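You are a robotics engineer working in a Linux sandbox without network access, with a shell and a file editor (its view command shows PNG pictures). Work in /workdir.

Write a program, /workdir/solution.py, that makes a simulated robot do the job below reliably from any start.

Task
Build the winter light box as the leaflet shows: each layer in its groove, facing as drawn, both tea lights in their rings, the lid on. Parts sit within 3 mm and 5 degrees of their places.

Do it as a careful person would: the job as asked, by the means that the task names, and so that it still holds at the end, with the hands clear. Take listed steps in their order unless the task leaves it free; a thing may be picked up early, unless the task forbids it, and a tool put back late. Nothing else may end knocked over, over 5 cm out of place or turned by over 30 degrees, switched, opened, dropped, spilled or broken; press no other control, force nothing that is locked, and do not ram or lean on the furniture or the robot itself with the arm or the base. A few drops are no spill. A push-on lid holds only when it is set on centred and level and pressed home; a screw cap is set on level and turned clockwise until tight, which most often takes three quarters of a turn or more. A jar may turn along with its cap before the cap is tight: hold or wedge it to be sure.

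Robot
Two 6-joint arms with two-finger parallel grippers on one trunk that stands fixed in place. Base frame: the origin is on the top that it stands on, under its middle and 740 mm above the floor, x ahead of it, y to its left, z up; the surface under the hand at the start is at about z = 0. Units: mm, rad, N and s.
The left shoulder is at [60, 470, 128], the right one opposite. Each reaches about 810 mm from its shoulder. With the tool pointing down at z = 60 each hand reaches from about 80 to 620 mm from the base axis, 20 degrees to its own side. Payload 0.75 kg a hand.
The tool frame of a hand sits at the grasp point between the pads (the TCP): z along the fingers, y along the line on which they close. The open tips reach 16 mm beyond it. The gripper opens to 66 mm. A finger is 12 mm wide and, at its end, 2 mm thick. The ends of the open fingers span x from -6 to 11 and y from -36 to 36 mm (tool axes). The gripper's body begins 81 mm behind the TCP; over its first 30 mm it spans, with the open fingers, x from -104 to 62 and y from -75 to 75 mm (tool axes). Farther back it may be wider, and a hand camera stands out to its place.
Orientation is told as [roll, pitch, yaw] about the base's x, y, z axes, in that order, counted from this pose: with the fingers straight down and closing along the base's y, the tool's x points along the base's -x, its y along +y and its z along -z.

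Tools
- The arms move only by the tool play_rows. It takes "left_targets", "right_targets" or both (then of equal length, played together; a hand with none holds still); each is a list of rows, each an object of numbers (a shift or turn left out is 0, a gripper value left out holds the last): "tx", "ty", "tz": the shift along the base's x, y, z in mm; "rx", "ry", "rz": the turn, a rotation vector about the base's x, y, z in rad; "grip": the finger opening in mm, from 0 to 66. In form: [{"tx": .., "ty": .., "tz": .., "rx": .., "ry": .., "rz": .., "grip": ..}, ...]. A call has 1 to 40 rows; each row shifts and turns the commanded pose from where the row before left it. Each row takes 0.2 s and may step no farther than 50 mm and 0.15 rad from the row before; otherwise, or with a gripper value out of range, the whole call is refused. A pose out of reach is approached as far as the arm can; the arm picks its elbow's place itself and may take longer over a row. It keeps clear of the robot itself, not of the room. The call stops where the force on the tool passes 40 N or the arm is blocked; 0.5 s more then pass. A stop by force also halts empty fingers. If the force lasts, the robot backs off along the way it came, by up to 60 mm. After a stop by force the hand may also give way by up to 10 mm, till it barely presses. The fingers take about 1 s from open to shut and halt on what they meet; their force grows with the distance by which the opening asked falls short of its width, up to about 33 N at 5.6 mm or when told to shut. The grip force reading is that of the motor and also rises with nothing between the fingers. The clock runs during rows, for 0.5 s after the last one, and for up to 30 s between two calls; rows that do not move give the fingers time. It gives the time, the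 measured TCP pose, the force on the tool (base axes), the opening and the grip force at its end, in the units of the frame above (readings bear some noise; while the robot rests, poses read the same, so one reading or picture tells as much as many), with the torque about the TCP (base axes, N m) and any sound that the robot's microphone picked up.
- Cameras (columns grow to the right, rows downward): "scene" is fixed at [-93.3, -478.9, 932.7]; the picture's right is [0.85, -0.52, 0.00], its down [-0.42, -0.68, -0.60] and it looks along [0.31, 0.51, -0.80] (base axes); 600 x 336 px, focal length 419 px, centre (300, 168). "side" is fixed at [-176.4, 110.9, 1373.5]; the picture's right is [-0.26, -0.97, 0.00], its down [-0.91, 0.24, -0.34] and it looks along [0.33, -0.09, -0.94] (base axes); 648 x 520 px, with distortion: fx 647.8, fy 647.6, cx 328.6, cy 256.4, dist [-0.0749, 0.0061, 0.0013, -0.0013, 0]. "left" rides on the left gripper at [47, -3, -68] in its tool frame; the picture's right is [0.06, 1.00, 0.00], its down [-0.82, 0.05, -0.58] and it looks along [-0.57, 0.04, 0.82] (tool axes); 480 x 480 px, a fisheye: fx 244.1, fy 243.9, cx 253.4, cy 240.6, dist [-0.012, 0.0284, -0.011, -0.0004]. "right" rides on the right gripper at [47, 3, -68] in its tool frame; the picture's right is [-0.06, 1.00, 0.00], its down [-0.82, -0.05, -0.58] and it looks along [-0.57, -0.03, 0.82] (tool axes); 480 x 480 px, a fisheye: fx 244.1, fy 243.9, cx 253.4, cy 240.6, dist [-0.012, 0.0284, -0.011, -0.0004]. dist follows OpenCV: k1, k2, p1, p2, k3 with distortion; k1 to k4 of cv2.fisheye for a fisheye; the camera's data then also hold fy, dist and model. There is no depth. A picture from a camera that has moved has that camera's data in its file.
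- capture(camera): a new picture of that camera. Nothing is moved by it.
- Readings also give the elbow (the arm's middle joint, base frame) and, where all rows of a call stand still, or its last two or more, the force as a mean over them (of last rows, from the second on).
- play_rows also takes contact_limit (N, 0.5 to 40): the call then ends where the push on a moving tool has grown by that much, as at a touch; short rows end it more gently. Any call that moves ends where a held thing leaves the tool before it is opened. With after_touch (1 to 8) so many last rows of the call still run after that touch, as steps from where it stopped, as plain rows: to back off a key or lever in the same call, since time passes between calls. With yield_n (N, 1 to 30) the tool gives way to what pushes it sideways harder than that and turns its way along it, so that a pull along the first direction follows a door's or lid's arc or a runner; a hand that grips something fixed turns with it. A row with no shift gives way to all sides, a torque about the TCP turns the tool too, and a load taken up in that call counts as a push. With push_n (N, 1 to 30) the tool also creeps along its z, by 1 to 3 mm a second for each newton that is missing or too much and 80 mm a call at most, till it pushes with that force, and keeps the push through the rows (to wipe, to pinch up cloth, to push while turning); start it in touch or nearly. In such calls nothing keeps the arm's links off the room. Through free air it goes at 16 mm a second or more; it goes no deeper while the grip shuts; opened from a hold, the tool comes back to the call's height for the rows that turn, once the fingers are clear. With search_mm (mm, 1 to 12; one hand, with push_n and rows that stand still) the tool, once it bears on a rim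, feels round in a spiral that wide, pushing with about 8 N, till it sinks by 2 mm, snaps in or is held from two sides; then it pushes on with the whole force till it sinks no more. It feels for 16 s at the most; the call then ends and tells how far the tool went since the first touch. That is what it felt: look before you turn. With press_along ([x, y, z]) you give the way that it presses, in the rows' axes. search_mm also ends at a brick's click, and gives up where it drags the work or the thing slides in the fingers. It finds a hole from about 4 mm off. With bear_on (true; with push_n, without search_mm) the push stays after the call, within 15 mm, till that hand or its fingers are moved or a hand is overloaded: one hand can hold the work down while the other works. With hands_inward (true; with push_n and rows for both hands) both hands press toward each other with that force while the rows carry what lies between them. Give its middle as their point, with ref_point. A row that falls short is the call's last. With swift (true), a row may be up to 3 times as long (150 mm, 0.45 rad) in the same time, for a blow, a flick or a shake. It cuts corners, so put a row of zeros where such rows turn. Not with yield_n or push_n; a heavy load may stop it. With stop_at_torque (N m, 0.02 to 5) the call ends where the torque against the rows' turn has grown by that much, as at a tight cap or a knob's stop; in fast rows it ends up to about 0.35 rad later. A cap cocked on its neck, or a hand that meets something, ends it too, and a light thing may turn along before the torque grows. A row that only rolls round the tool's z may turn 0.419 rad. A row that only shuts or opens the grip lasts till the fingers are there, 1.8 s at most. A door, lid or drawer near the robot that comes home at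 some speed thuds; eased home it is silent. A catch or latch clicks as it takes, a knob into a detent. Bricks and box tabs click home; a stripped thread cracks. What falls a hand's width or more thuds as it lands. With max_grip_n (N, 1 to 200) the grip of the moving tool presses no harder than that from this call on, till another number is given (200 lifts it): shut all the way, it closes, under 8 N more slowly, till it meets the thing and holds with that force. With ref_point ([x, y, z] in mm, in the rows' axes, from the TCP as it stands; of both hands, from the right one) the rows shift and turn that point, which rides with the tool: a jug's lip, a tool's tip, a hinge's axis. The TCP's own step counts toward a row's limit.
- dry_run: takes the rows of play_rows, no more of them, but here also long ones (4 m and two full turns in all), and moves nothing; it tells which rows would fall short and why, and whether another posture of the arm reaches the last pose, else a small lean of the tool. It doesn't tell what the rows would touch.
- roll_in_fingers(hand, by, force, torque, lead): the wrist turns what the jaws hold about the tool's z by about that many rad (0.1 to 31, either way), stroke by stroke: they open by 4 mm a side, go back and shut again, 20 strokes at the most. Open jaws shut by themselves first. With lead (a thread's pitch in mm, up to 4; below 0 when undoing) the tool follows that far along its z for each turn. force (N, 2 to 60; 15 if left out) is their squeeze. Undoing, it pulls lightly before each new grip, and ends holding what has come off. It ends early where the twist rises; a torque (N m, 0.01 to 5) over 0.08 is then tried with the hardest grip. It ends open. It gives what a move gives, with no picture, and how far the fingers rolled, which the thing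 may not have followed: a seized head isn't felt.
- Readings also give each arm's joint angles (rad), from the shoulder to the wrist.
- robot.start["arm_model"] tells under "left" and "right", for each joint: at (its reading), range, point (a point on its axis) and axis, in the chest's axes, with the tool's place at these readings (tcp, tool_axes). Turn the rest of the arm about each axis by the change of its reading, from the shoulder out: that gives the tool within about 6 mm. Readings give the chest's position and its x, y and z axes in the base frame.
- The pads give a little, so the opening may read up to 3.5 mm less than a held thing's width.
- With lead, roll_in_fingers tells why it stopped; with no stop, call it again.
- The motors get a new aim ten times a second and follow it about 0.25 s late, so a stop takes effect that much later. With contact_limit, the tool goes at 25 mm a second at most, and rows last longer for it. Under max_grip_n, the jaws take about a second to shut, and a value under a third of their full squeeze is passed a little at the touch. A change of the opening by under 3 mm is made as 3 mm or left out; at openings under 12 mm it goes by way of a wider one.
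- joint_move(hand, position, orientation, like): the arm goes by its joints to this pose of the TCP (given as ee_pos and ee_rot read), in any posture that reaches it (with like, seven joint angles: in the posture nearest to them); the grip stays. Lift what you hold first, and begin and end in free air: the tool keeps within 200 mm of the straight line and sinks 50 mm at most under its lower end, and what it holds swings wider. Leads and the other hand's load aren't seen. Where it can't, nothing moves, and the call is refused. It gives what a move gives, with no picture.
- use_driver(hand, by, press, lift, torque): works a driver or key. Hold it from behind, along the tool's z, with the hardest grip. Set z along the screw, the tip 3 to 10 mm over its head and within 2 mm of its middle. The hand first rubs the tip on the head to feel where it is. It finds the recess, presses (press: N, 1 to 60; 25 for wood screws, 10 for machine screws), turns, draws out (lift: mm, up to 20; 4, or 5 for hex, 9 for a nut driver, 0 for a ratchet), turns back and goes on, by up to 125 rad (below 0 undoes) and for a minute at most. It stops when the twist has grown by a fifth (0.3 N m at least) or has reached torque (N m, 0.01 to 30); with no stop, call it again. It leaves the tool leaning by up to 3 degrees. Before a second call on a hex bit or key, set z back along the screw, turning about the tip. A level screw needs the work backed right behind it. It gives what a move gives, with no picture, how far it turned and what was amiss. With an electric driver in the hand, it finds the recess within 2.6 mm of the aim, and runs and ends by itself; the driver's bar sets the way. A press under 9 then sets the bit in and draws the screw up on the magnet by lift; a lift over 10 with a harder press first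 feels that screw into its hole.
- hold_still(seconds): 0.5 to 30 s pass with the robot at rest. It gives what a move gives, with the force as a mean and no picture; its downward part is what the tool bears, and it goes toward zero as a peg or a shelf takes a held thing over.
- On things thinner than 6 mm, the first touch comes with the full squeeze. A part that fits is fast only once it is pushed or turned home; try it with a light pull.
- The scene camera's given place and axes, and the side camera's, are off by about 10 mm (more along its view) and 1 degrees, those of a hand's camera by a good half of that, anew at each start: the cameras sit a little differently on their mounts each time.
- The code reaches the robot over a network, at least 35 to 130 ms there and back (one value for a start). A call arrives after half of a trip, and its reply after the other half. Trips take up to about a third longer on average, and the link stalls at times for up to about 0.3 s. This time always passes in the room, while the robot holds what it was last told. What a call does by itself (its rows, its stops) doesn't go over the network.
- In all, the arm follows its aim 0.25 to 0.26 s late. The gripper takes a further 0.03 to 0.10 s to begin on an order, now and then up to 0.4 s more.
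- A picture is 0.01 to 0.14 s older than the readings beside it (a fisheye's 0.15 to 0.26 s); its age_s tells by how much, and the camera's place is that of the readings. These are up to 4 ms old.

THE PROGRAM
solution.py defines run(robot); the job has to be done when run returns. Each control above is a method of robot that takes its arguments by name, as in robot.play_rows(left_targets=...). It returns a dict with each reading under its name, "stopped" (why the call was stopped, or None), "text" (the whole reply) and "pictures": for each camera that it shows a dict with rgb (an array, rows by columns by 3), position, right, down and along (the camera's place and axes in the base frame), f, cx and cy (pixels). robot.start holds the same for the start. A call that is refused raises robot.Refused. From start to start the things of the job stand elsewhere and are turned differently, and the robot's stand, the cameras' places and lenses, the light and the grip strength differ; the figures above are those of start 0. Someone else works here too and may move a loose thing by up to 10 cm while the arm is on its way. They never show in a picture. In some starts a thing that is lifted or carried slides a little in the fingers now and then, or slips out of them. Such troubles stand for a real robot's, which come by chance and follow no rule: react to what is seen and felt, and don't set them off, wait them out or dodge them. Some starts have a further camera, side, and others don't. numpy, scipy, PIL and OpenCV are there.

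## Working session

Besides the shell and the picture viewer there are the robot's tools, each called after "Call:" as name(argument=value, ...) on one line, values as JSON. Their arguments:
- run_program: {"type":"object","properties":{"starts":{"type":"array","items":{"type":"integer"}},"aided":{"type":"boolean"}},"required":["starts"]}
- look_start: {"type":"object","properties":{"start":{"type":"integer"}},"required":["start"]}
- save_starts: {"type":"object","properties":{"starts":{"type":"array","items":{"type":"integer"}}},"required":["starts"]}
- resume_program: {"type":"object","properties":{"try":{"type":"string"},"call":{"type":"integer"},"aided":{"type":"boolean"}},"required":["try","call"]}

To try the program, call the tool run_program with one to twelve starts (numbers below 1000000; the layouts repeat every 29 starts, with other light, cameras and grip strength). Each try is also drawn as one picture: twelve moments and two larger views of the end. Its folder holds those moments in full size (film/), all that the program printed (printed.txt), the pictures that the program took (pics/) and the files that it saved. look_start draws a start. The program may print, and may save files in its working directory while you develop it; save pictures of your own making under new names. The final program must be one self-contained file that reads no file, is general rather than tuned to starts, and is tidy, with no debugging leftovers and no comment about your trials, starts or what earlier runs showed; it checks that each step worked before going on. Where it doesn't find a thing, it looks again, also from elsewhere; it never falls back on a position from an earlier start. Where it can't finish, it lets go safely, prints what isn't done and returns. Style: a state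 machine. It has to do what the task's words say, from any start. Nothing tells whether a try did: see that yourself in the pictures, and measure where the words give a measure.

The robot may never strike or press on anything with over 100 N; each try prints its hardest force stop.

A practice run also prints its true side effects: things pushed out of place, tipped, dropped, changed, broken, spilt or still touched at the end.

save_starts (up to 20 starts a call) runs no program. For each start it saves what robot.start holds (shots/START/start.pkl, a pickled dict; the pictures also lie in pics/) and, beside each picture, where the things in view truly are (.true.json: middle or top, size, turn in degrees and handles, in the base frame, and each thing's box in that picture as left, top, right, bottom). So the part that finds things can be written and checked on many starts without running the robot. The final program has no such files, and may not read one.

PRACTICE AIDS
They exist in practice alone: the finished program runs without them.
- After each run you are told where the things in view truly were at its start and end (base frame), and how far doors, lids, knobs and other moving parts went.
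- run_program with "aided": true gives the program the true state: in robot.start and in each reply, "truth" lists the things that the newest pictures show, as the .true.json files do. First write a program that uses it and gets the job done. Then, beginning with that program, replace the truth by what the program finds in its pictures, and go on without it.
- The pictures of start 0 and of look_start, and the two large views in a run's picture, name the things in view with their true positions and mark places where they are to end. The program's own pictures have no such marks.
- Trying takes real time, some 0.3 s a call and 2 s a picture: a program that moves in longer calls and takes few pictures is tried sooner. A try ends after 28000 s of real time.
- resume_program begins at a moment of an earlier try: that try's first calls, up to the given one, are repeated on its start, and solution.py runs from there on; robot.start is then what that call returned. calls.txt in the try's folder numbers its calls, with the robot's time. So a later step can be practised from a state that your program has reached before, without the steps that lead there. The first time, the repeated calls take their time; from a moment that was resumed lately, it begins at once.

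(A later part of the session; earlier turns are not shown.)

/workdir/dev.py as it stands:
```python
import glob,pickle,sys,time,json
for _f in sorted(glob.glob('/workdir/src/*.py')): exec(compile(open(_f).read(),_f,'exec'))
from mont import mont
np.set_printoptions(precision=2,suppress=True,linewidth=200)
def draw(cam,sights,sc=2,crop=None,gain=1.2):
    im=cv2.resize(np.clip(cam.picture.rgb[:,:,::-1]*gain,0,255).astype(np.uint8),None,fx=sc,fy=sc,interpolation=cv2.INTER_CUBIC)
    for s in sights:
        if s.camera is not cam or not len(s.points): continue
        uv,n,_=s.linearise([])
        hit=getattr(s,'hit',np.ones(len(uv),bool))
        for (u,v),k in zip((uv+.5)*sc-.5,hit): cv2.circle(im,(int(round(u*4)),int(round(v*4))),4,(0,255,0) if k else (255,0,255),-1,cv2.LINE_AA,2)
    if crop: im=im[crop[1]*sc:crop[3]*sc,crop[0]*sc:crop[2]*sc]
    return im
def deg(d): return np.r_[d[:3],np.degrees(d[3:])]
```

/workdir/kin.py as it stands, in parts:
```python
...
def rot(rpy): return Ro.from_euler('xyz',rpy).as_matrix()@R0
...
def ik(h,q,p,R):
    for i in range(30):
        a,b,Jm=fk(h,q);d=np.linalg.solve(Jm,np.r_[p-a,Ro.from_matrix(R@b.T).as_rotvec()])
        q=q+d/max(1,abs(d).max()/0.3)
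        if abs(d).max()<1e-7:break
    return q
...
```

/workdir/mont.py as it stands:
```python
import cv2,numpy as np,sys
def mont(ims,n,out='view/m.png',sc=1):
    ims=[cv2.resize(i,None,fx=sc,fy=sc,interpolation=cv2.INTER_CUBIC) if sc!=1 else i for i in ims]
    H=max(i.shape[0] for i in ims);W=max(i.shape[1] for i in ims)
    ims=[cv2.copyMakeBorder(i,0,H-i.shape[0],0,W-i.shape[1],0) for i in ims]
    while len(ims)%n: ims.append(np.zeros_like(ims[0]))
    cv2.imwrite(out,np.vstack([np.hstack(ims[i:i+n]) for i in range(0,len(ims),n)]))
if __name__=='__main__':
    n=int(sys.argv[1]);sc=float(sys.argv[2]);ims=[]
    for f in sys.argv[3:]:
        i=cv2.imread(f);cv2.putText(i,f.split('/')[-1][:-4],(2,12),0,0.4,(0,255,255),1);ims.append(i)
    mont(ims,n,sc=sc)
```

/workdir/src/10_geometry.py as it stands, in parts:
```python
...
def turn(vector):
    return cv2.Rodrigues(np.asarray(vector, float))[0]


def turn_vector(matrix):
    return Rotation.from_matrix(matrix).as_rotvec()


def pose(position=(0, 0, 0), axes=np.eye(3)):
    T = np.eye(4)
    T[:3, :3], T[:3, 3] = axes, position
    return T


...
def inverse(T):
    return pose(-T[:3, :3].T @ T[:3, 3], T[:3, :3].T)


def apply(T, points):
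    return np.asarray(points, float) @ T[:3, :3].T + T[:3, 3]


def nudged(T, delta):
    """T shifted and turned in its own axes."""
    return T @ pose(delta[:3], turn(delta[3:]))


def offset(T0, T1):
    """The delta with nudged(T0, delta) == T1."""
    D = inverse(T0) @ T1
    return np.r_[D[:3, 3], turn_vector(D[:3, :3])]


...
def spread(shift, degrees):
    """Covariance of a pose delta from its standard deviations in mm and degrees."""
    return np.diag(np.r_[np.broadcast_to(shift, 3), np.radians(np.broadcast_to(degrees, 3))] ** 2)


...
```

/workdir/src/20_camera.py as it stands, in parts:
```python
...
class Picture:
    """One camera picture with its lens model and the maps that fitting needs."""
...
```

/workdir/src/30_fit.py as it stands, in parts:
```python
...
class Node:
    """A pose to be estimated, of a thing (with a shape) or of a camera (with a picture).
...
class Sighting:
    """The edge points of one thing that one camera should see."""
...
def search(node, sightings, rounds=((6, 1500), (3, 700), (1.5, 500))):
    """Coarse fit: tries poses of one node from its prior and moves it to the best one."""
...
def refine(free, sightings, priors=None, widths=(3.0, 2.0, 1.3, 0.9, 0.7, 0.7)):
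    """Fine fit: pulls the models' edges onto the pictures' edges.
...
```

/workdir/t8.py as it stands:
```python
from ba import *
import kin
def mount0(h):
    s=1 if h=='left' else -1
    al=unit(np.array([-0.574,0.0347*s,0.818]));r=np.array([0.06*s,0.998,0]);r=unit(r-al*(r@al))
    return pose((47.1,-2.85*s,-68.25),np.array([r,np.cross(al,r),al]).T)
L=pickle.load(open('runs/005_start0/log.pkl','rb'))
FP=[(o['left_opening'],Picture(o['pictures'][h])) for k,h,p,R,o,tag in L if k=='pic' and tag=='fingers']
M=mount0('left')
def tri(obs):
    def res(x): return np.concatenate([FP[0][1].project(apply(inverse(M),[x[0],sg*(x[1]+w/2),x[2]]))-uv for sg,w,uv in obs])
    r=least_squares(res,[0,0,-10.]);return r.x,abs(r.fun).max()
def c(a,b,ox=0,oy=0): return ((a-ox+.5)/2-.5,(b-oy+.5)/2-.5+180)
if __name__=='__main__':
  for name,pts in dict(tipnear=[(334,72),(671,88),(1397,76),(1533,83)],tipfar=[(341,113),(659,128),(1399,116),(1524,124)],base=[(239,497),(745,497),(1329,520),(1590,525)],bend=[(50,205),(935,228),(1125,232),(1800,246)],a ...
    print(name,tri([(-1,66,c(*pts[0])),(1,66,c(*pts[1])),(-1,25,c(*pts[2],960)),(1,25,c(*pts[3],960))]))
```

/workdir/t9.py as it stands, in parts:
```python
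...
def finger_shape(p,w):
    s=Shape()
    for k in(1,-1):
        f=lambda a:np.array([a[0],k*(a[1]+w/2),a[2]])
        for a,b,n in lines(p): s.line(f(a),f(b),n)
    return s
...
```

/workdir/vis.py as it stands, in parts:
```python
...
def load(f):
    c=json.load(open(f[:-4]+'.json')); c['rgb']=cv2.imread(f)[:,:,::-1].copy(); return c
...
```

View /workdir/view/m.png

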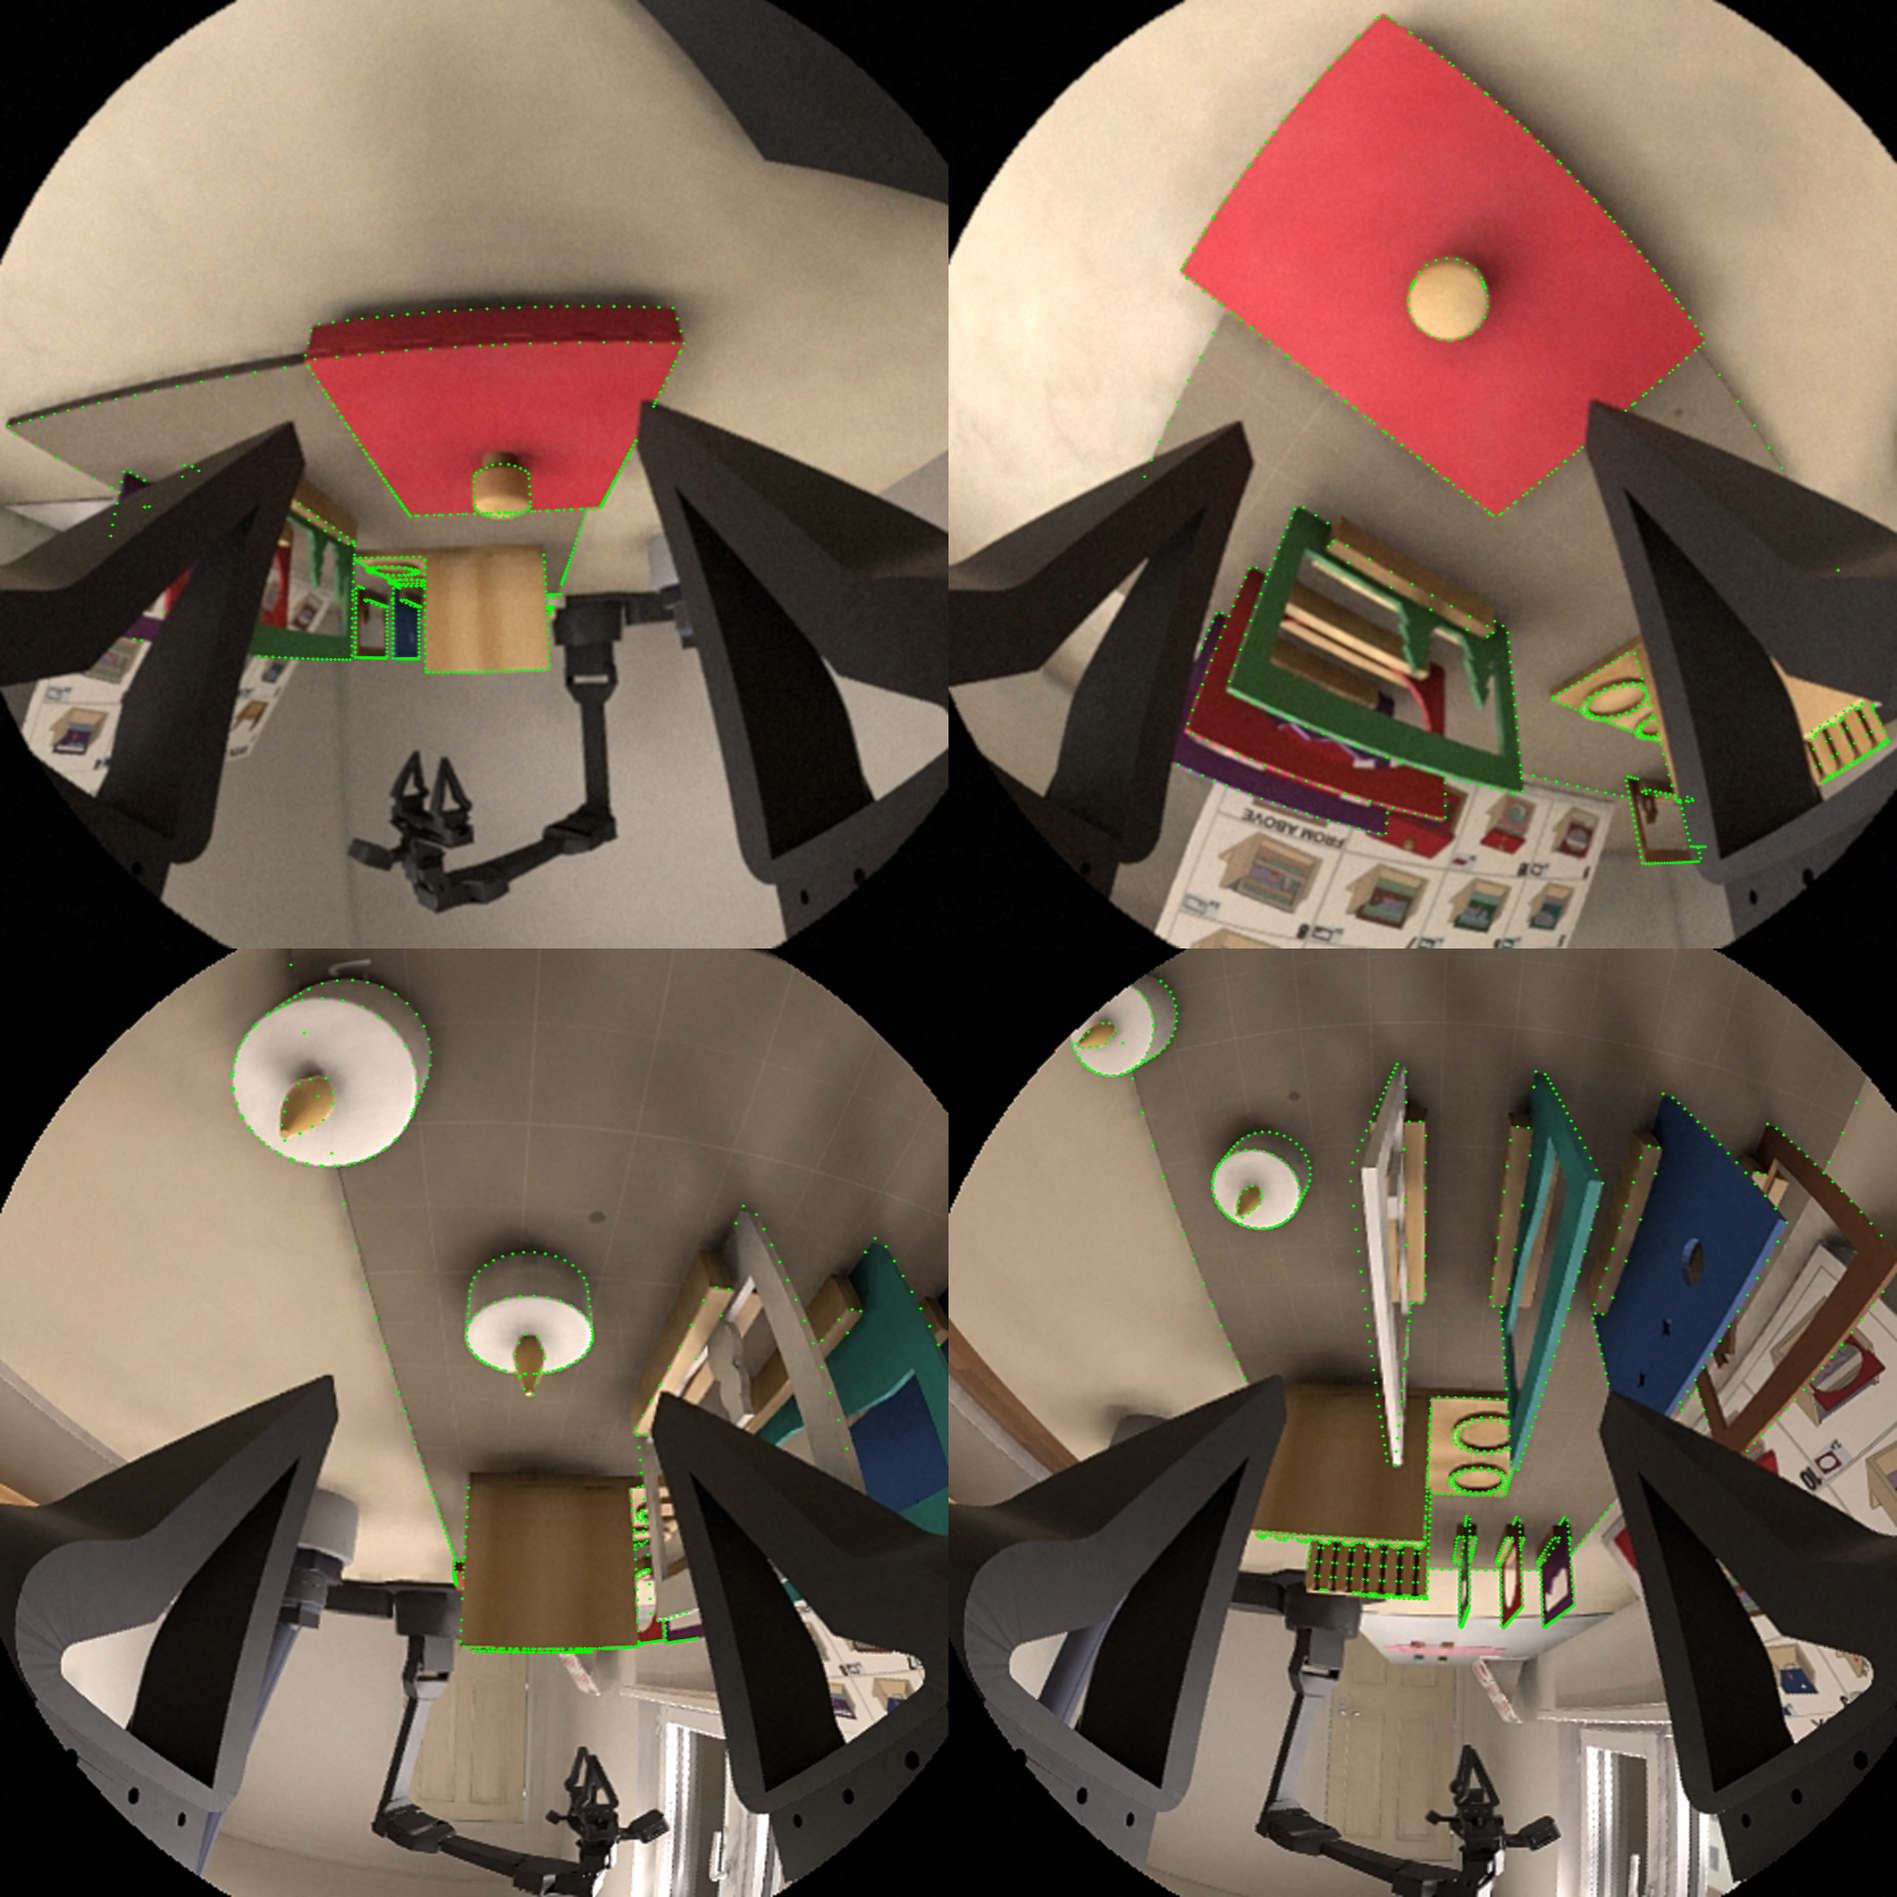

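```bash
cd /workdir && cat > t15.py <<'E'
from dev import *
import kin
from t8 import mount0
from t9 import finger_shape
from scipy.optimize import least_squares
V=pickle.load(open('views0.pkl','rb'));Vb={(v['run'],v['i']):v for v in pickle.load(open('views0b.pkl','rb'))}
for v in V:
    if (v['run'],v['i']) in Vb: v['T']=Vb[(v['run'],v['i'])]['T']
FPAR=pickle.load(open('finger.pkl','rb'))[0];print(FPAR)
OFFS=np.array([[0,0,0],[0,0,0],[59.55,0,300],[0,0,200],[0,0,100],[0,0,100.]])
def chain(h,q):
    s=1 if h=='left' else -1
    axes=np.array([[0,0,-s],[0,1,0],[0,1,0],[0,0,-s],[0,1,0],[0,0,-s]],float)
    R=np.eye(3);p=np.array([60,470*s,128.]);ax=[];pt=[];Rs=[]
    for w,o,a in zip(axes,OFFS,q):
        p=p+R@o;ax.append(R@w);pt.append(p);R=R@turn(w*a);Rs.append(R)
    return pose(p+R@[0,0,99.7],R),np.array(ax),np.array(pt),Rs
def grav(h,q):
    T,ax,pt,Rs=chain(h,q)
    ms=[(1,(pt[1]+pt[2])/2,.8),(2,(pt[2]+pt[3])/2,.35),(3,(pt[3]+pt[4])/2,.35),(4,(pt[4]+pt[5])/2,.2),(5,apply(T,[-10,0,-110]),.7)]
    return np.array([sum(m*9.81e-3*ax[j]@np.cross(p-pt[j],-Z) for k,p,m in ms if k>=j) for j in range(6)])
if __name__=='__main__':
 for h in('left','right'):
    W=[v for v in V if v['h']==h and v['n']>300]
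    Ds=[]
    for v in W[:6]:
        m=Node(mount0(h),spread(5,.6));cam=Node(np.eye(4),picture=Picture(v['pic']),parent=m);t=Node(np.eye(4),shape=finger_shape(FPAR,v['mv'][h+'_opening']))
        S=[Sighting(cam,t)];search(m,S,((6,800),(3,400),(1.5,300)));C=refine([m],S,[mount0(h)]);Ds.append(offset(mount0(h),m.T))
    print(np.array([deg(d) for d in Ds]),deg(np.sqrt(np.diag(C))))
    M=nudged(mount0(h),np.median(Ds,0))
    Q=[np.array(v['mv'][h+'_joint angles'])[kin.JI] for v in W];G=[grav(h,q) for q in Q]
    Tr=[pose(v['mv'][h+'_ee_pos'],kin.rot(v['mv'][h+'_ee_rot'])) for v in W]
    print('fk vs reading',np.array([deg(offset(chain(h,q)[0],T)) for q,T in zip(Q,Tr)]).std(0))
    print('stated cam in tool',np.array([deg(offset(mount0(h),inverse(T)@Picture(v['pic']).stated)) for v,T in zip(W,Tr)]).mean(0))
    for name,use in [('off',[1,0,0,0,0]),('off+grav',[1,1,0,0,0]),('off+grav+mount',[1,1,1,0,0]),('off+grav+base',[1,1,0,1,0]),('off+grav+gain',[1,1,0,0,1]),('all',[1,1,1,1,1])]:
        def res(x,prior=True):
            x=x.reshape(5,6)*np.array(use)[:,None];o=[]
            for v,q,g in zip(W,Q,G):
                B=pose((60,470*(1 if h=='left' else -1),128))
                T=nudged(B,x[3]*[1,1,1,.01,.01,.01])@inverse(B)@chain(h,q+.01*(x[0]+x[1]*g+x[4]*(q-np.mean(Q,0))))[0]@nudged(M,x[2]*[1,1,1,.01,.01,.01])
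                o.append(offset(T,v['T'])*[1,1,1,200,200,200])
            return np.r_[np.ravel(o),x.ravel()*.1] if prior else np.array(o)
        r=least_squares(res,np.zeros(30),loss='soft_l1',f_scale=.5)
        print(h,name,'rms',np.sqrt((res(r.x,False)**2).mean(0)),'\n',r.x.reshape(5,6)[np.array(use)>0])
E
time python t15.py
```

```text
[  0.02  17.79  -0.07  17.63  -2.94   0.15 -27.39   7.03   8.12   2.59  16.45  21.1   -1.49   2.68 -16.76   6.93]
[[-0.7  -7.57  0.35  0.77  0.95  0.42]
 [-0.67 -7.48  0.34  0.82  0.91  0.41]
 [-0.7  -7.51  0.32  0.82  0.94  0.4 ]
 [-0.65 -7.56  0.36  0.78  0.9   0.4 ]
 [-0.63 -7.54  0.32  0.79  0.9   0.42]
 [-0.63 -7.44  0.26  0.84  0.9   0.44]] [0.5  0.36 0.3  0.26 0.29 0.13]
fk vs reading [0.26 0.24 0.24 0.05 0.05 0.06]
stated cam in tool [ 0.08 -0.01 -0.05  0.03 -0.02  0.09]
left off rms [1.49 1.47 1.4  0.61 0.41 0.61] 
 [[ 0.78  1.25 -2.12 -4.59  3.26  0.57]]
left off+grav rms [1.47 1.31 1.22 0.62 0.49 0.6 ] 
 [[ 0.79  1.84 -2.32 -4.57  3.08  0.57]
 [-0.   -0.1   0.06  0.45  1.52  0.29]]
left off+grav+mount rms [1.45 1.19 1.24 0.64 0.46 0.59] 
 [[ 0.87  2.   -2.24 -4.56  2.44  0.25]
 [ 0.   -0.12  0.17 -0.4   1.05  0.  ]
 [ 0.32  1.13 -1.66  0.11  0.26 -0.31]]
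left off+grav+base rms [1.32 1.07 1.04 0.59 0.41 0.56] 
 [[ 0.68  0.19 -1.06 -4.4   2.29  1.14]
 [ 0.   -0.01  0.29  1.3   0.6   0.04]
 [ 4.3  -2.41  2.    0.03 -0.15 -0.67]]
left off+grav+gain rms [1.39 1.11 1.28 0.63 0.57 0.58] 
 [[ 0.85 -0.25 -2.21 -4.55  3.06  0.65]
 [-0.    0.31 -0.    1.57  2.27 -0.17]
 [-0.57 -1.98  0.55  0.59  0.68 -0.13]]
left all rms [1.35 1.01 1.04 0.56 0.39 0.54] 
 [[ 0.66  0.17 -0.23 -4.45  2.38  0.59]
 [-0.   -0.01  0.05  1.99  0.92 -0.12]
 [-0.07  0.75 -1.68 -0.13  0.29 -0.45]
 [ 4.   -2.83  0.21  0.07 -0.04 -0.66]
 [-0.01 -0.05 -0.07  0.63  0.16 -0.05]]
[[ 7.34 -4.83  7.12  0.1  -0.13 -0.21]
 [ 7.43 -4.86  7.2   0.11 -0.18 -0.18]
 [ 7.43 -4.84  7.18  0.11 -0.18 -0.17]
 [ 7.28 -4.81  7.13  0.14 -0.09 -0.22]
 [ 7.33 -4.84  7.16  0.12 -0.12 -0.2 ]
 [ 7.25 -4.78  7.03  0.11 -0.1  -0.26]] [0.41 0.31 0.28 0.24 0.26 0.11]
fk vs reading [0.27 0.21 0.32 0.07 0.06 0.05]
stated cam in tool [ 0.63 -0.14  0.01 -0.04 -0.03  0.01]
right off rms [1.73 4.21 1.87 1.88 1.25 0.89] 
 [[-0.35 -0.76 -0.06  1.22  0.1   1.57]]
right off+grav rms [1.68 4.25 1.81 1.88 1.25 1.04] 
 [[-0.32 -1.15  0.16  1.31  0.16  1.65]
 [ 0.    0.08 -0.05  1.31 -0.82  0.23]]
right off+grav+mount rms [1.69 3.92 1.63 1.93 1.2  0.9 ] 
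 [[-0.33 -0.51  1.1   1.32 -0.26  0.94]
 [ 0.    0.05 -0.28  0.67 -0.45  0.12]
 [ 0.9   0.65 -2.17 -0.26 -0.36  0.42]]
right off+grav+base rms [1.68 3.59 1.6  1.49 1.29 1.08] 
 [[-0.06  1.26 -0.91  0.68 -0.78  1.74]
 [ 0.   -0.04  0.15  1.08  0.22  0.  ]
 [-2.55 -1.62  2.42  1.1   0.06 -0.06]]
right off+grav+gain rms [1.65 4.   1.79 2.   1.22 1.1 ] 
 [[-0.32 -1.87 -1.64  1.1   0.36  1.7 ]
 [-0.    0.26  0.39 -0.32 -1.89  0.05]
 [ 0.68 -0.66  0.51 -0.94 -0.24 -0.05]]
right all rms [1.59 3.4  1.59 0.9  1.27 0.95] 
 [[ 0.06  1.56  0.41  0.51 -1.2   1.08]
 [-0.    0.13 -0.25 -0.4   4.19  0.16]
 [ 0.71  0.27 -1.21 -0.01 -0.79  0.38]
 [-2.41 -1.79  1.96  1.82 -0.02  0.06]
 [-0.47 -1.14  0.28 -0.79  1.73  0.18]]
real	0m22.250s
user	0m23.082s
sys	0m0.345s
```

```bash
cd /workdir && cat > t16.py <<'E'
from t15 import *
rows=[]
for run in('004','005','006'):
    L=pickle.load(open(f'runs/{run}_start0/log.pkl','rb'))
    st=pickle.load(open('shots/0/start.pkl','rb'))
    prev={h:np.array(st[h+'_joint angles'])[kin.JI] for h in('left','right')}
    for e in L:
        k,h,p,R,o=e[:5]
        if k!='move':continue
        q=np.array(o[h+'_joint angles'])[kin.JI]
        if not o['stopped'] and 'short' not in o['text'] and 'reach' not in o['text']: rows.append((run,h,p,R,q,q-prev[h],e[5] if len(e)>5 else ''))
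        prev[h]=q
print(len(rows),o['text'])
for h in('left','right'):
  for runs in (('005','006'),):
    W=[r for r in rows if r[1]==h and r[0] in runs]
    G=np.array([grav(h,r[4]) for r in W]);dq=np.array([r[5] for r in W]);ok=abs(dq)>0.012;sg=np.sign(dq)
    def res(x,full=False):
        lag=np.array([kin.ik(h,r[4],r[2]+x[:3],turn(x[3:6]*.01)@r[3])-r[4] for r in W])*1000
        P=x[6:].reshape(3,6)
        e=(lag-(-P[0]*G+sg*(P[1]+P[2]*abs(G))))*ok
        return (e,lag) if full else np.r_[e.ravel(),x*.03]
    r=least_squares(res,np.zeros(24),loss='soft_l1',f_scale=1,max_nfev=12)
    e,lag=res(r.x,True)
    print(h,len(W),r.x[:6],'\n',r.x[6:].reshape(3,6),'\nrms',np.sqrt((e**2).sum(0)/ok.sum(0)),'mad',[np.median(abs(e[ok[:,j],j])).round(2) for j in range(6)],ok.sum(0),'G range',G.min(0),G.max(0))
for s in range(12):
    st=pickle.load(open(f'shots/{s}/start.pkl','rb'));print(s,st['left_ee_pos'],st['left_ee_rot'],st['right_ee_pos'],st['right_ee_rot'])
print(L[0][4]['left_joint angles'],L[0][4]['left_ee_pos'],L[0][4]['left_ee_rot'])
E
time python t16.py
```

```text
[  0.02  17.79  -0.07  17.63  -2.94   0.15 -27.39   7.03   8.12   2.59  16.45  21.1   -1.49   2.68 -16.76   6.93]
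198 taken
left 153 [-3.2   4.51  1.4  -0.15  1.14 -0.13] 
 [[ -0.     3.56  -2.17 -20.1  -16.9   -1.1 ]
 [  5.13   4.63  43.88  -3.76   0.38   1.15]
 [ -0.     1.2   -9.89  15.32  13.22   0.27]] 
rms [6.3  6.87 7.3  5.68 8.43 6.1 ] mad [np.float64(4.5), np.float64(1.54), np.float64(2.9), np.float64(1.37), np.float64(4.64), np.float64(4.19)] [20 22 22 17 21 23] G range [ 0.    1.21  3.29 -0.32 -0.01 -0.  ] [0.   7.9  4.21 0.19 0.37 0.  ]
right 18 [ 1.38  1.08  1.41 -2.17  2.8  -1.44] 
 [[ 0.    2.31  0.86 -0.08 -0.07 -0.  ]
 [ 0.98 -0.05 -1.04 -1.44 -0.42  0.23]
 [ 0.    0.41 -3.64 -0.13 -0.08  0.  ]] 
rms [18.87 26.3  26.69 23.56 16.06 28.44] mad [np.float64(14.82), np.float64(9.65), np.float64(7.22), np.float64(15.09), np.float64(8.91), np.float64(6.51)] [10 12 12  7 13 11] G range [ 0.    1.52  3.45 -0.41  0.01 -0.  ] [0.   6.3  4.31 0.05 0.31 0.  ]
0 [326.1, 335.1, 278.9] [0.007, 0.016, -0.002] [394.6, -469.0, 202.0] [-0.002, 0.021, 0.009]
1 [273.6, 318.1, 338.2] [0.01, 0.014, 0.002] [394.5, -470.5, 202.0] [-0.002, 0.021, -0.005]
2 [347.5, 233.1, 238.5] [0.014, 0.018, -0.002] [283.0, -51.6, 260.0] [-0.019, 0.01, 0.008]
3 [370.7, 318.9, 259.3] [0.009, 0.019, 0.0] [285.6, -30.3, 236.4] [-0.021, 0.012, 0.009]
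4 [271.0, 319.6, 333.1] [0.01, 0.014, 0.0] [394.5, -470.8, 202.2] [-0.002, 0.021, -0.005]
5 [337.1, 247.2, 239.2] [0.012, 0.016, -0.002] [331.5, -118.3, 237.3] [-0.017, 0.016, 0.009]
6 [321.5, 147.7, 238.6] [0.016, 0.012, -0.003] [326.6, -133.0, 272.0] [-0.015, 0.014, 0.009]
7 [267.2, 323.0, 325.0] [0.011, 0.014, 0.0] [394.4, -469.8, 202.1] [-0.002, 0.021, -0.002]
8 [343.5, 238.1, 239.1] [0.014, 0.016, -0.004] [340.5, -87.0, 236.8] [-0.018, 0.012, 0.007]
9 [268.5, 322.3, 361.9] [0.009, 0.012, 0.002] [394.8, -469.7, 202.4] [-0.002, 0.019, -0.002]
10 [310.2, 281.4, 314.0] [0.01, 0.014, -0.002] [286.9, -14.6, 237.9] [-0.016, 0.011, 0.009]
11 [319.4, 150.5, 238.2] [0.014, 0.012, -0.004] [321.3, -145.3, 238.7] [-0.016, 0.014, 0.005]
[0.469, -0.18, 0.0, 1.6, 0.0, 1.737, 0.468] [326.0, 335.0, 278.9] [0.007, 0.016, -0.002]
real	0m26.427s
user	0m26.992s
sys	0m0.323s
```

```bash
cd /workdir && cat > src/15_arm_model.py <<'E'
# ---------------------------------------------------------------------------
# The arms' geometry
# ---------------------------------------------------------------------------
JOINT_LOW = np.array([-3.054, -1.815, 0.035, -3.054, -1.833, -3.054])
JOINT_HIGH = np.array([3.054, 1.222, 3.107, 3.054, 2.199, 3.054])
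JOINT_READINGS = [0, 1, 3, 4, 5, 6]
LINKS = np.array([[0, 0, 0], [0, 0, 0], [59.55, 0, 300], [0, 0, 200], [0, 0, 100], [0, 0, 100]])
TOOL_LENGTH, WRIST_LENGTH, FOREARM = 99.7, 199.7, 300.0
UPPER_ARM, ELBOW_CRANK = math.hypot(59.55, 300), math.atan2(59.55, 300)


class Posture:
    """An arm's joints, with the places of its axes and of its tool."""

    def __init__(self, side, q):
        self.side, self.q = side, np.asarray(q, float)
        R, p = np.eye(3), shoulder(side)
        self.axes, self.joints = np.zeros((6, 3)), np.zeros((6, 3))
        for j, axis in enumerate((-side * Z, Y, Y, -side * Z, Y, -side * Z)):
            p = p + R @ LINKS[j]
            self.axes[j], self.joints[j] = R @ axis, p
            R = R @ turn(axis * self.q[j])
        self.tool = pose(p + TOOL_LENGTH * R[:, 2], R)

    def slopes(self):
        """How the tool moves with each joint, in the tool's axes."""
        R = self.tool[:3, :3]
        return np.vstack([R.T @ np.cross(self.axes, self.tool[:3, 3] - self.joints).T, R.T @ self.axes.T])

    def weight_torques(self):
        """The torques (N m) with which the arm's weight pulls at the joints."""
        places = np.vstack([(self.joints[1:5] + self.joints[2:6]) / 2, apply(self.tool, (-10, 0, -110))])
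        weights = 0.00981 * np.array([0.8, 0.35, 0.35, 0.2, 0.7])
        return np.array([self.axes[j] @ np.cross(weights[max(j - 1, 0):] @ (places[max(j - 1, 0):] - self.joints[j]), -Z)
                         for j in range(6)])


def shoulder(side):
    return np.array([60.0, 470.0 * side, 128.0])


def joints_for(side, T, margin=0.0):
    """The joint angles (elbow up) that put the tool at T, or None if they come too near a limit."""
    x, y, z = T[:3, 3] - WRIST_LENGTH * T[:3, 2] - shoulder(side)
    out = math.hypot(x, y)
    cosine = (out * out + z * z - UPPER_ARM ** 2 - FOREARM ** 2) / (2 * UPPER_ARM * FOREARM)
    if abs(cosine) > math.cos(4 * margin):
        return None
    swing, bend = math.atan2(y, x), math.acos(cosine)
    upper = math.atan2(out, z) - math.atan2(FOREARM * math.sin(bend), UPPER_ARM + FOREARM * math.cos(bend))
    W = (turn(Z * swing) @ turn(Y * (upper + bend))).T @ T[:3, :3]
    q = np.array([-side * swing, upper - ELBOW_CRANK, bend + ELBOW_CRANK, -side * math.atan2(W[1, 2], W[0, 2]),
                  math.acos(np.clip(W[2, 2], -1, 1)), -side * math.atan2(W[2, 1], -W[2, 0])])
    return q if np.all(q > JOINT_LOW + margin) and np.all(q < JOINT_HIGH - margin) else None
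E
cat > t16.py <<'E'
from dev import *
import kin
from scipy.optimize import least_squares
rows=[]
st=pickle.load(open('shots/0/start.pkl','rb'))
for run in('004','005','006'):
    L=pickle.load(open(f'runs/{run}_start0/log.pkl','rb'))
    prev={h:np.array(st[h+'_joint angles'])[kin.JI] for h in('left','right')}
    for e in L:
        k,h,p,R,o=e[:5]
        if k!='move':continue
        s=1 if h=='left' else -1
        q=joints_for(s,pose(o[h+'_ee_pos'],kin.rot(o[h+'_ee_rot'])))
        if not o['stopped'] and 'short' not in o['text'] and 'reach' not in o['text']: rows.append((run,h,p,R@kin.rot(st[h+'_ee_rot']).T@TOOL_DOWN,q,q-prev[h],e[5] if len(e)>5 else ''))
        prev[h]=q
print(q,o[h+'_joint angles'])
for h in('left','right'):
  s=1 if h=='left' else -1
  for runs in (('005','006'),):
    W=[r for r in rows if r[1]==h and r[0] in runs]
    G=np.array([Posture(s,r[4]).weight_torques() for r in W]);dq=np.array([r[5] for r in W]);ok=abs(dq)>0.006;sg=np.sign(dq)
    def res(x,full=False):
        lag=np.array([joints_for(s,pose(r[2]+x[:3],r[3]))-r[4] for r in W])*1000
        P=x[3:].reshape(3,6)
        e=(lag-(-P[0]*G+sg*(P[1]+P[2]*abs(G))))*ok
        return (e,lag) if full else np.r_[e.ravel(),x*.1]
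    r=least_squares(res,np.zeros(21),loss='soft_l1',f_scale=1,max_nfev=22)
    e,lag=res(r.x,True)
    print(h,len(W),r.x[:3],'\n',r.x[3:].reshape(3,6),'\nrms',np.sqrt((e**2).sum(0)/ok.sum(0)),'mad',np.array([np.median(abs(e[ok[:,j],j])).round(2) for j in range(6)]),ok.sum(0),'G range',G.min(0),G.max(0))
    for j in (0,1,2,4):
        print(j,[(round(float(g),1),int(a),round(float(l),1)) for g,a,l in sorted(zip(G[ok[:,j],j],sg[ok[:,j],j],lag[ok[:,j],j]),key=lambda t:(t[1],t[0]))])
E
time python t16.py
```

```text
[ 1.04 -0.26  1.94 -0.01  1.47  1.04] [1.044, -0.255, 0.0, 1.936, -0.009, 1.468, 1.042]
left 153 [-0.09  0.79  5.47] 
 [[-0.    2.89  2.73 13.94 -3.07 -1.36]
 [ 4.05  0.2  33.85 -0.04  2.39  3.85]
 [-0.    2.01 -6.54  0.46 -4.6  -0.55]] 
rms [2.37 5.7  5.6  2.26 3.9  4.14] mad [1.36 2.36 1.98 1.59 2.07 2.18] [21 28 37 25 37 36] G range [ 0.    1.21  3.29 -0.32 -0.01 -0.  ] [0.   7.9  4.21 0.19 0.37 0.  ]
0 [(0.0, -1, -3.8), (0.0, -1, -2.7), (0.0, -1, -3.7), (0.0, -1, -4.0), (0.0, -1, -5.1), (0.0, -1, -0.2), (0.0, -1, -6.9), (0.0, -1, -5.4), (0.0, -1, -8.1), (0.0, -1, -6.6), (0.0, 1, 0.4), (0.0, 1, 5.9), (0.0, 1, 5.1), (0.0, 1, 2.7), (0.0, 1, 1.6), (0.0, 1, 6.1), (0.0, 1, 2.9), (0.0, 1, -1.6), (0.0, 1, 2.5), (0.0, 1, 4.1), (0.0, 1, 5.3)]
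1 [(1.2, -1, -6.6), (2.7, -1, -2.0), (2.9, -1, -19.2), (3.5, -1, -20.8), (4.7, -1, -21.0), (4.7, -1, -24.3), (4.8, -1, -27.1), (4.9, -1, -20.5), (5.0, -1, -3.4), (5.0, -1, -23.0), (6.6, -1, -34.2), (6.9, -1, -34.1), (2.9, 1, 0.4), (3.1, 1, -4.0), (3.2, 1, -3.7), (4.5, 1, -1.1), (5.0, 1, -3.2), (5.0, 1, -5.6), (5.1, 1, 0.8), (5.1, 1, -5.6), (5.1, 1, -3.5), (5.5, 1, -8.7), (5.6, 1, -12.0), (7.0, 1, -5.7), (7.4, 1, 0.9), (7.5, 1, -12.1), (7.5, 1, 1.2), (7.9, 1, -7.2)]
2 [(3.7, -1, -15.6), (3.8, -1, -14.7), (3.8, -1, -36.8), (3.8, -1, -14.4), (3.9, -1, -3.4), (3.9, -1, -19.7), (3.9, -1, -10.5), (3.9, -1, -20.0), (3.9, -1, -19.9), (3.9, -1, -9.6), (3.9, -1, -30.7), (3.9, -1, -20.1), (4.2, -1, -21.5), (4.2, -1, -17.9), (4.2, -1, -17.5), (4.2, -1, -16.6), (4.2, -1, -19.2), (4.2, -1, -17.3), (4.2, -1, -18.4), (4.2, -1, -18.8), (3.3, 1, 3.4), (3.5, 1, 6.9), (3.6, 1, -2.4), (3.8, 1, -0.9), (3.8, 1, -1.9), (3.9, 1, 2.7), (3.9, 1, 0.6), (3.9, 1, 3.2), (3.9, 1, -2.1), (3.9, 1, -6.7), (4.0, 1, -1.0), (4.2, 1, -6.8), (4.2, 1, -13.3), (4.2, 1, -9.0), (4.2, 1, -4.8), (4.2, 1, -4.7), (4.2, 1, -8.3)]
4 [(0.0, -1, -1.9), (0.0, -1, -3.3), (0.0, -1, 0.6), (0.1, -1, -4.0), (0.1, -1, -2.2), (0.1, -1, 2.2), (0.1, -1, 2.7), (0.1, -1, -9.9), (0.1, -1, -6.7), (0.1, -1, -2.2), (0.1, -1, -1.5), (0.2, -1, -2.4), (0.3, -1, 0.8), (0.3, -1, 5.1), (0.3, -1, 0.9), (0.4, -1, -1.2), (0.4, -1, -2.7), (0.4, -1, 0.6), (0.4, -1, 1.1), (-0.0, 1, 1.1), (0.0, 1, -3.3), (0.0, 1, 2.2), (0.0, 1, -1.8), (0.1, 1, 12.4), (0.1, 1, -2.0), (0.1, 1, -3.1), (0.1, 1, 8.8), (0.1, 1, 8.9), (0.1, 1, 10.2), (0.3, 1, 1.1), (0.3, 1, 0.6), (0.3, 1, 4.5), (0.3, 1, -1.3), (0.3, 1, 2.7), (0.3, 1, -1.8), (0.4, 1, 2.5), (0.4, 1, 3.7)]
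right 18 [ 9.24  9.23 14.43] 
 [[ -0.     2.19  11.77   2.77  -5.89   0.09]
 [  6.08 -16.98  -3.64  -2.34  -4.89   6.03]
 [ -0.     4.41  -1.35  -0.59  -6.1    0.01]] 
rms [19.21 22.25 26.3  24.73 15.89 23.11] mad [12.22 10.67  9.7  11.9  11.88 10.46] [10 13 13  9 13 12] G range [ 0.    1.53  3.46 -0.41  0.01 -0.  ] [0.   6.3  4.31 0.05 0.31 0.  ]
0 [(0.0, -1, -5.5), (0.0, -1, -5.3), (0.0, -1, -15.6), (0.0, -1, -41.9), (0.0, -1, -10.5), (0.0, 1, 25.7), (0.0, 1, 6.2), (0.0, 1, -8.8), (0.0, 1, -17.1), (0.0, 1, -27.8)]
1 [(1.5, -1, 28.3), (2.9, -1, 26.8), (3.3, -1, -7.7), (3.3, -1, 24.6), (3.6, -1, -17.3), (5.1, -1, -16.9), (3.0, 1, 34.9), (3.5, 1, -9.6), (3.5, 1, -23.8), (4.9, 1, -2.4), (5.4, 1, -5.6), (5.6, 1, 38.2), (6.3, 1, -7.6)]
2 [(3.5, -1, -19.9), (3.8, -1, -40.0), (3.9, -1, -36.5), (3.9, -1, -36.4), (3.9, -1, -33.3), (4.3, -1, -97.9), (3.5, 1, -13.9), (3.6, 1, -50.9), (3.6, 1, -60.9), (3.9, 1, -15.7), (3.9, 1, -12.1), (3.9, 1, -84.7), (3.9, 1, -62.6)]
4 [(0.0, -1, 1.3), (0.0, -1, -20.4), (0.1, -1, 23.3), (0.2, -1, -4.9), (0.2, -1, 7.8), (0.3, -1, 25.9), (0.0, 1, -0.4), (0.0, 1, -5.3), (0.0, 1, -6.4), (0.0, 1, -22.1), (0.0, 1, -12.1), (0.0, 1, 21.9), (0.1, 1, 22.8)]
real	0m3.271s
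user	0m4.823s
sys	0m0.088s
```

```bash
cd /workdir && cat > t17.py <<'E'
from dev import *
import kin
st=pickle.load(open('shots/0/start.pkl','rb'))
for run in('006','005'):
    L=pickle.load(open(f'runs/{run}_start0/log.pkl','rb'))
    n=0
    for e in L:
        k,h,p,R,o=e[:5]
        if k!='move':continue
        n+=1
        if n>45: break
        R=R@kin.rot(st[h+'_ee_rot']).T@TOOL_DOWN
        print(h,e[5],p,p-o[h+'_ee_pos'],1000*turn_vector(R@kin.rot(o[h+'_ee_rot']).T),o['time_s'],repr(o['text'].split('time_s')[0][:150]))
print(L[0][4]['text'])
E
time python t17.py; head -30 runs/006_start0/calls.txt
```

```text
right fingers [ 300. -350.  260.] [-0.5  2.8  4.1] [ 16.12 -35.01 -13.99] 1.8 ''
right fingers [ 300. -350.  260.] [-0.2  2.7  3. ] [ 16.07 -33.04 -10.97] 3.8 ''
right fingers [ 300. -350.  260.] [-0.4  2.5  2.5] [ 14.08 -32.03 -10.97] 6.3 ''
right fingers [ 300. -350.  260.] [-0.4  2.5  1.9] [ 14.08 -30.03 -10.96] 8.7 ''
right fingers [ 300. -350.  260.] [-0.6  2.3  1.2] [ 12.08 -26.03  -9.95] 11.2 ''
right fingers [ 300. -350.  260.] [-1.3  2.5  0.7] [ 16.13 -21.03 -11.87] 14.1 ''
left body [300. 170. 250.] [-0.5 -3.   1. ] [-16.04 -15.98   4.98] 16.5 ''
right body [300. -30. 300.] [-3.3  3.9  4.8] [24.67 -7.69  6.25] 20.5 ''
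left body [300. 170. 250.] [1.9 0.  2. ] [-18.96 -14.     0.41] 24.4 ''
left body [300. 230. 250.] [-0.1  3.8  4.4] [-16.35 -21.83  10.72] 26.9 ''
right lid [ 165. -243.  200.] [-2.3  0.2 -2.5] [ 11.97  -4.83 -14.32] 30.0 ''
right lid [ 165. -243.  110.] [-0.7  2.3 -6.3] [  2.98   0.18 -12.24] 31.7 ''
right lid [ 165. -283.   80.] [ 0.5  1.5 -4.4] [ 16.02  -3.34 -11.14] 33.4 ''
right lid [ 165. -353.   60.] [-0.9 -8.9 -8.4] [48.84  3.5  -7.77] 34.8 ''
right lid [ 185. -243.  100.] [ 0.8 -4.1 -2.7] [ 44.57 -34.62 -12.69] 37.7 ''
right lid [ 185. -243.   90.] [-0.6 -8.7 -8.1] [  5.1  -36.99 -13.03] 40.2 ''
right lid [ 185. -243.  200.] [ 1.8 -5.6 -0.5] [ 28.04 -49.06 -12.14] 42.2 ''
right lid [ 265. -193.  200.] [ 2.1 -6.5 -2.7] [ 18.92 -49.08  -7.11] 44.1 ''
right lid [ 365. -193.  200.] [ 2.6 -6.6 -1.4] [ 44.39 -44.68  -5.65] 46.7 ''
right lid [ 315. -173.  150.] [  1.4 -10.1   0.1] [ 64.17 -13.86  -7.28] 49.4 ''
right lid [ 265. -173.  260.] [-1.3 -7.2 -1.6] [53.95 -7.05 -9.2 ] 51.5 ''
right lid [ 300. -350.  260.] [ -2.8 -12.4  -5. ] [ 12.22 -53.98 -19.11] 55.1 ''
left light [170. 249. 200.] [-1.2  0.1 -1.7] [-17.92  -9.09  -9.62] 57.5 ''
left light [170. 249.  90.] [-0.2 -0.7 -6.3] [-6.98 -2.   -4.66] 59.4 ''
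left light [170. 249.  65.] [ 0.2 -1.1 -5.4] [-6.97 -2.01 -6.66] 60.7 ''
left light [165. 280.  80.] [ 2.2 -1.4 -3.1] [-8.57 -8.39  5.63] 62.9 ''
left light [170. 249. 150.] [ 2.4 -4.9 -1.3] [-15.97  -7.     0.37] 65.0 ''
left light [250. 260. 150.] [ 1.9 -0.8 -3.7] [-9.31 -3.59  4.27] 66.9 ''
left light [353. 260. 140.] [ 5.7 -2.   0.4] [-14.22 -18.11   2.15] 68.8 ''
left light [353. 260. 250.] [ 2.2 -3.2  0.1] [ -8.98 -13.97   3.48] 70.8 ''
left light [300. 230. 200.] [-2.1 -0.9  2.6] [-19.11 -17.54  -2.01] 74.1 ''
left light [200. 230. 200.] [-1.9 -0.1 -0.5] [-18.03 -10.99   3.92] 76.0 ''
left fingers [325. 230. 260.] [ 2.3 -2.   2.5] [-14.01 -21.     2.04] 1.4 ''
left fingers [325. 230. 260.] [ 1.9 -1.6  2.3] [-12.01 -20.     2.04] 3.4 ''
left fingers [325. 230. 260.] [ 0.9 -1.2  1.9] [-14.02 -16.     2.  ] 5.9 ''
left fingers [325. 230. 260.] [ 0.6 -1.   2.3] [-16.   -16.02  -0.02] 8.5 ''
left fingers [325. 230. 260.] [ 0.4 -0.9  2.3] [-14.02 -14.     1.99] 10.8 ''
left fingers [325. 230. 260.] [ 0.2 -1.   2.2] [-16.02 -13.     1.96] 13.1 ''
left fingers [325. 230. 260.] [ 0.5 -0.4  2.1] [-12.02 -14.     2.  ] 16.1 ''
left approach [195.  60. 225.] [-2.2 -2.8 -0.8] [-10.54  -5.03 -10.41] 20.0 ''
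left cart0 [196.  60. 225.] [-1.1 -2.8 -0.6] [-10.54  -5.03 -10.41] 20.9 ''
left cart0 [197.  60. 225.] [ 0.  -2.4  0.5] [-12.55  -5.02  -5.42] 21.7 ''
left cart0 [198.  60. 225.] [ 1.3 -2.1  1.5] [-13.55  -5.88  -2.91] 22.5 ''
left cart0 [199.  60. 225.] [ 2.3 -2.1  1.6] [-13.55  -5.88  -2.91] 23.5 ''
left cart0 [200.  60. 225.] [ 3.3 -2.1  1.6] [-14.55  -6.73  -0.41] 24.3 ''
left cart0 [201.  60. 225.] [ 2.8 -2.7  1.7] [-14.55  -6.73  -0.41] 25.1 ''
left cart0 [200.  60. 225.] [ 1.7 -2.6  2.1] [-14.55  -6.73  -0.41] 26.0 ''
left cart0 [199.  60. 225.] [ 0.7 -2.5  2.1] [-14.55  -6.73  -0.41] 26.8 ''
left cart0 [198.  60. 225.] [-0.4 -2.5  2.1] [-14.55  -6.73  -0.41] 27.6 ''
left cart0 [197.  60. 225.] [-1.5 -2.4  2.2] [-16.55  -6.76  -2.41] 28.6 ''
left cart0 [196.  60. 225.] [-1.4 -1.7  2.1] [-16.55  -6.76  -2.41] 29.5 ''
left cart0 [195.  60. 225.] [-2.2 -1.7  2.2] [-16.55  -6.76  -2.41] 30.3 ''
left cart0 [194.  60. 225.] [-1.9 -1.3  2.8] [-16.55  -6.76  -2.41] 31.2 ''
left cart0 [193.  60. 225.] [-1.9 -1.1  2.9] [-16.55  -6.76  -2.41] 32.0 ''
left cart0 [192.  60. 225.] [-2.5 -1.2  3.6] [-17.53  -8.51  -3.41] 32.8 ''
left cart0 [191.  60. 225.] [-2.1 -0.6  3.7] [-17.55  -6.77  -2.42] 33.7 ''
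left cart0 [190.  60. 225.] [-2.4 -0.8  4.5] [-19.53  -8.53  -3.41] 34.5 ''
left cart0 [189.  60. 225.] [-2.5 -0.6  4.6] [-19.53  -8.53  -3.41] 35.3 ''
left cart0 [190.  60. 225.] [-1.  -0.5  4.7] [-19.53  -8.53  -3.41] 36.3 ''
left cart0 [191.  60. 225.] [ 0.  -0.7  4.8] [-20.53  -8.54  -3.42] 37.1 ''
left cart0 [192.  60. 225.] [ 1.1 -0.7  4.8] [-19.52  -9.39  -2.91] 37.9 ''
left cart0 [193.  60. 225.] [ 2.2 -0.7  4.8] [-19.53  -9.37  -0.91] 38.8 ''
left cart0 [194.  60. 225.] [ 2.7 -1.   4.8] [-19.53  -9.37  -0.91] 39.6 ''
left cart0 [195.  60. 225.] [ 2.4 -1.4  4.7] [-19.53  -9.37  -0.91] 40.5 ''
left cart1 [195.  61. 225.] [ 1.8 -0.5  4.8] [-19.54  -8.49   0.59] 41.4 ''
left cart1 [195.  62. 225.] [1.5 0.4 4.7] [-19.54  -8.49   0.59] 42.2 ''
left cart1 [195.  63. 225.] [1.5 1.3 4.8] [-19.54  -8.49   0.59] 43.0 ''
left cart1 [195.  64. 225.] [1.2 1.  6.5] [-22.53  -9.4   -0.92] 43.9 ''
left cart1 [195.  65. 225.] [1.4 0.8 6.2] [-22.53  -9.4   -0.92] 44.7 ''
left cart1 [195.  66. 225.] [1.9 1.  6.9] [-24.52 -11.14   0.07] 45.5 ''
left cart1 [195.  65. 225.] [ 1.9 -0.1  6.9] [-24.52 -11.14   0.07] 46.5 ''
left cart1 [195.  64. 225.] [ 1.9 -1.2  6.9] [-24.52 -11.14   0.07] 47.3 ''
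left cart1 [195.  63. 225.] [ 1.8 -2.2  6.8] [-24.52 -11.14   0.07] 48.1 ''
left cart1 [195.  62. 225.] [ 1.8 -3.1  6.7] [-24.52 -11.14   0.07] 49.0 ''
left cart1 [195.  61. 225.] [ 1.7 -4.   6.5] [-22.53  -9.4   -0.92] 49.8 ''
left cart1 [195.  60. 225.] [ 1.5 -4.4  5.2] [-21.53  -9.39  -0.92] 50.6 ''
left cart1 [195.  59. 225.] [ 0.8 -4.   4.5] [-19.55  -7.63   0.08] 51.5 ''
time_s: 1.4
left_ee_pos: [322.7, 232.0, 257.5]
left_ee_rot: [0.007, 0.005, 0.0]
left_contact_force: [-5.8, 6.8, -4.6]
left_ft_torque: [0.06, 0.15, -0.11]
left_opening: 66.0
left_grasp_force: 0.0
left_joint angles: [0.737, -0.007, 0.0, 1.482, 0.0, 1.676, 0.735]
left_elbow: [103.0, 431.1, 428.1]
right_ee_pos: [394.5, -469.2, 202.0]
right_ee_rot: [-0.002, 0.021, 0.009]
right_contact_force: [0.9, -0.5, 0.0]
right_ft_torque: [0.06, 0.02, 0.04]
right_opening: 66.0
right_grasp_force: 0.1
right_joint angles: [0.003, -0.065, 0.0, 1.733, -0.002, 1.494, -0.005]
right_elbow: [99.9, -470.0, 431.1]
left joints allow a turn about the tool's z of: [3.665, -2.269]
chest position: [0.0, 0.1, 128.0]
chest axes: [[1.0, 0.0, 0.0], [0.0, 1.0, 0.0], [0.0, 0.0, 1.0]]
1 1.8 s play_rows
2 3.8 s play_rows
3 3.9 s capture
4 6.3 s play_rows
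5 6.5 s capture
6 8.7 s play_rows
7 8.8 s capture
8 11.2 s play_rows
9 11.3 s capture
10 14.1 s play_rows
11 14.2 s capture
12 16.5 s play_rows
13 20.5 s play_rows
14 20.6 s capture
15 24.4 s play_rows
16 24.5 s capture
17 26.9 s play_rows
18 30.0 s play_rows
19 30.1 s capture
20 31.7 s play_rows
21 31.8 s capture
22 33.4 s play_rows
23 33.5 s capture
24 34.8 s play_rows
25 34.9 s capture
26 37.7 s play_rows
27 37.8 s capture
28 40.2 s play_rows
29 40.4 s capture
30 42.2 s play_rows
real	0m0.600s
user	0m0.650s
sys	0m0.106s
```

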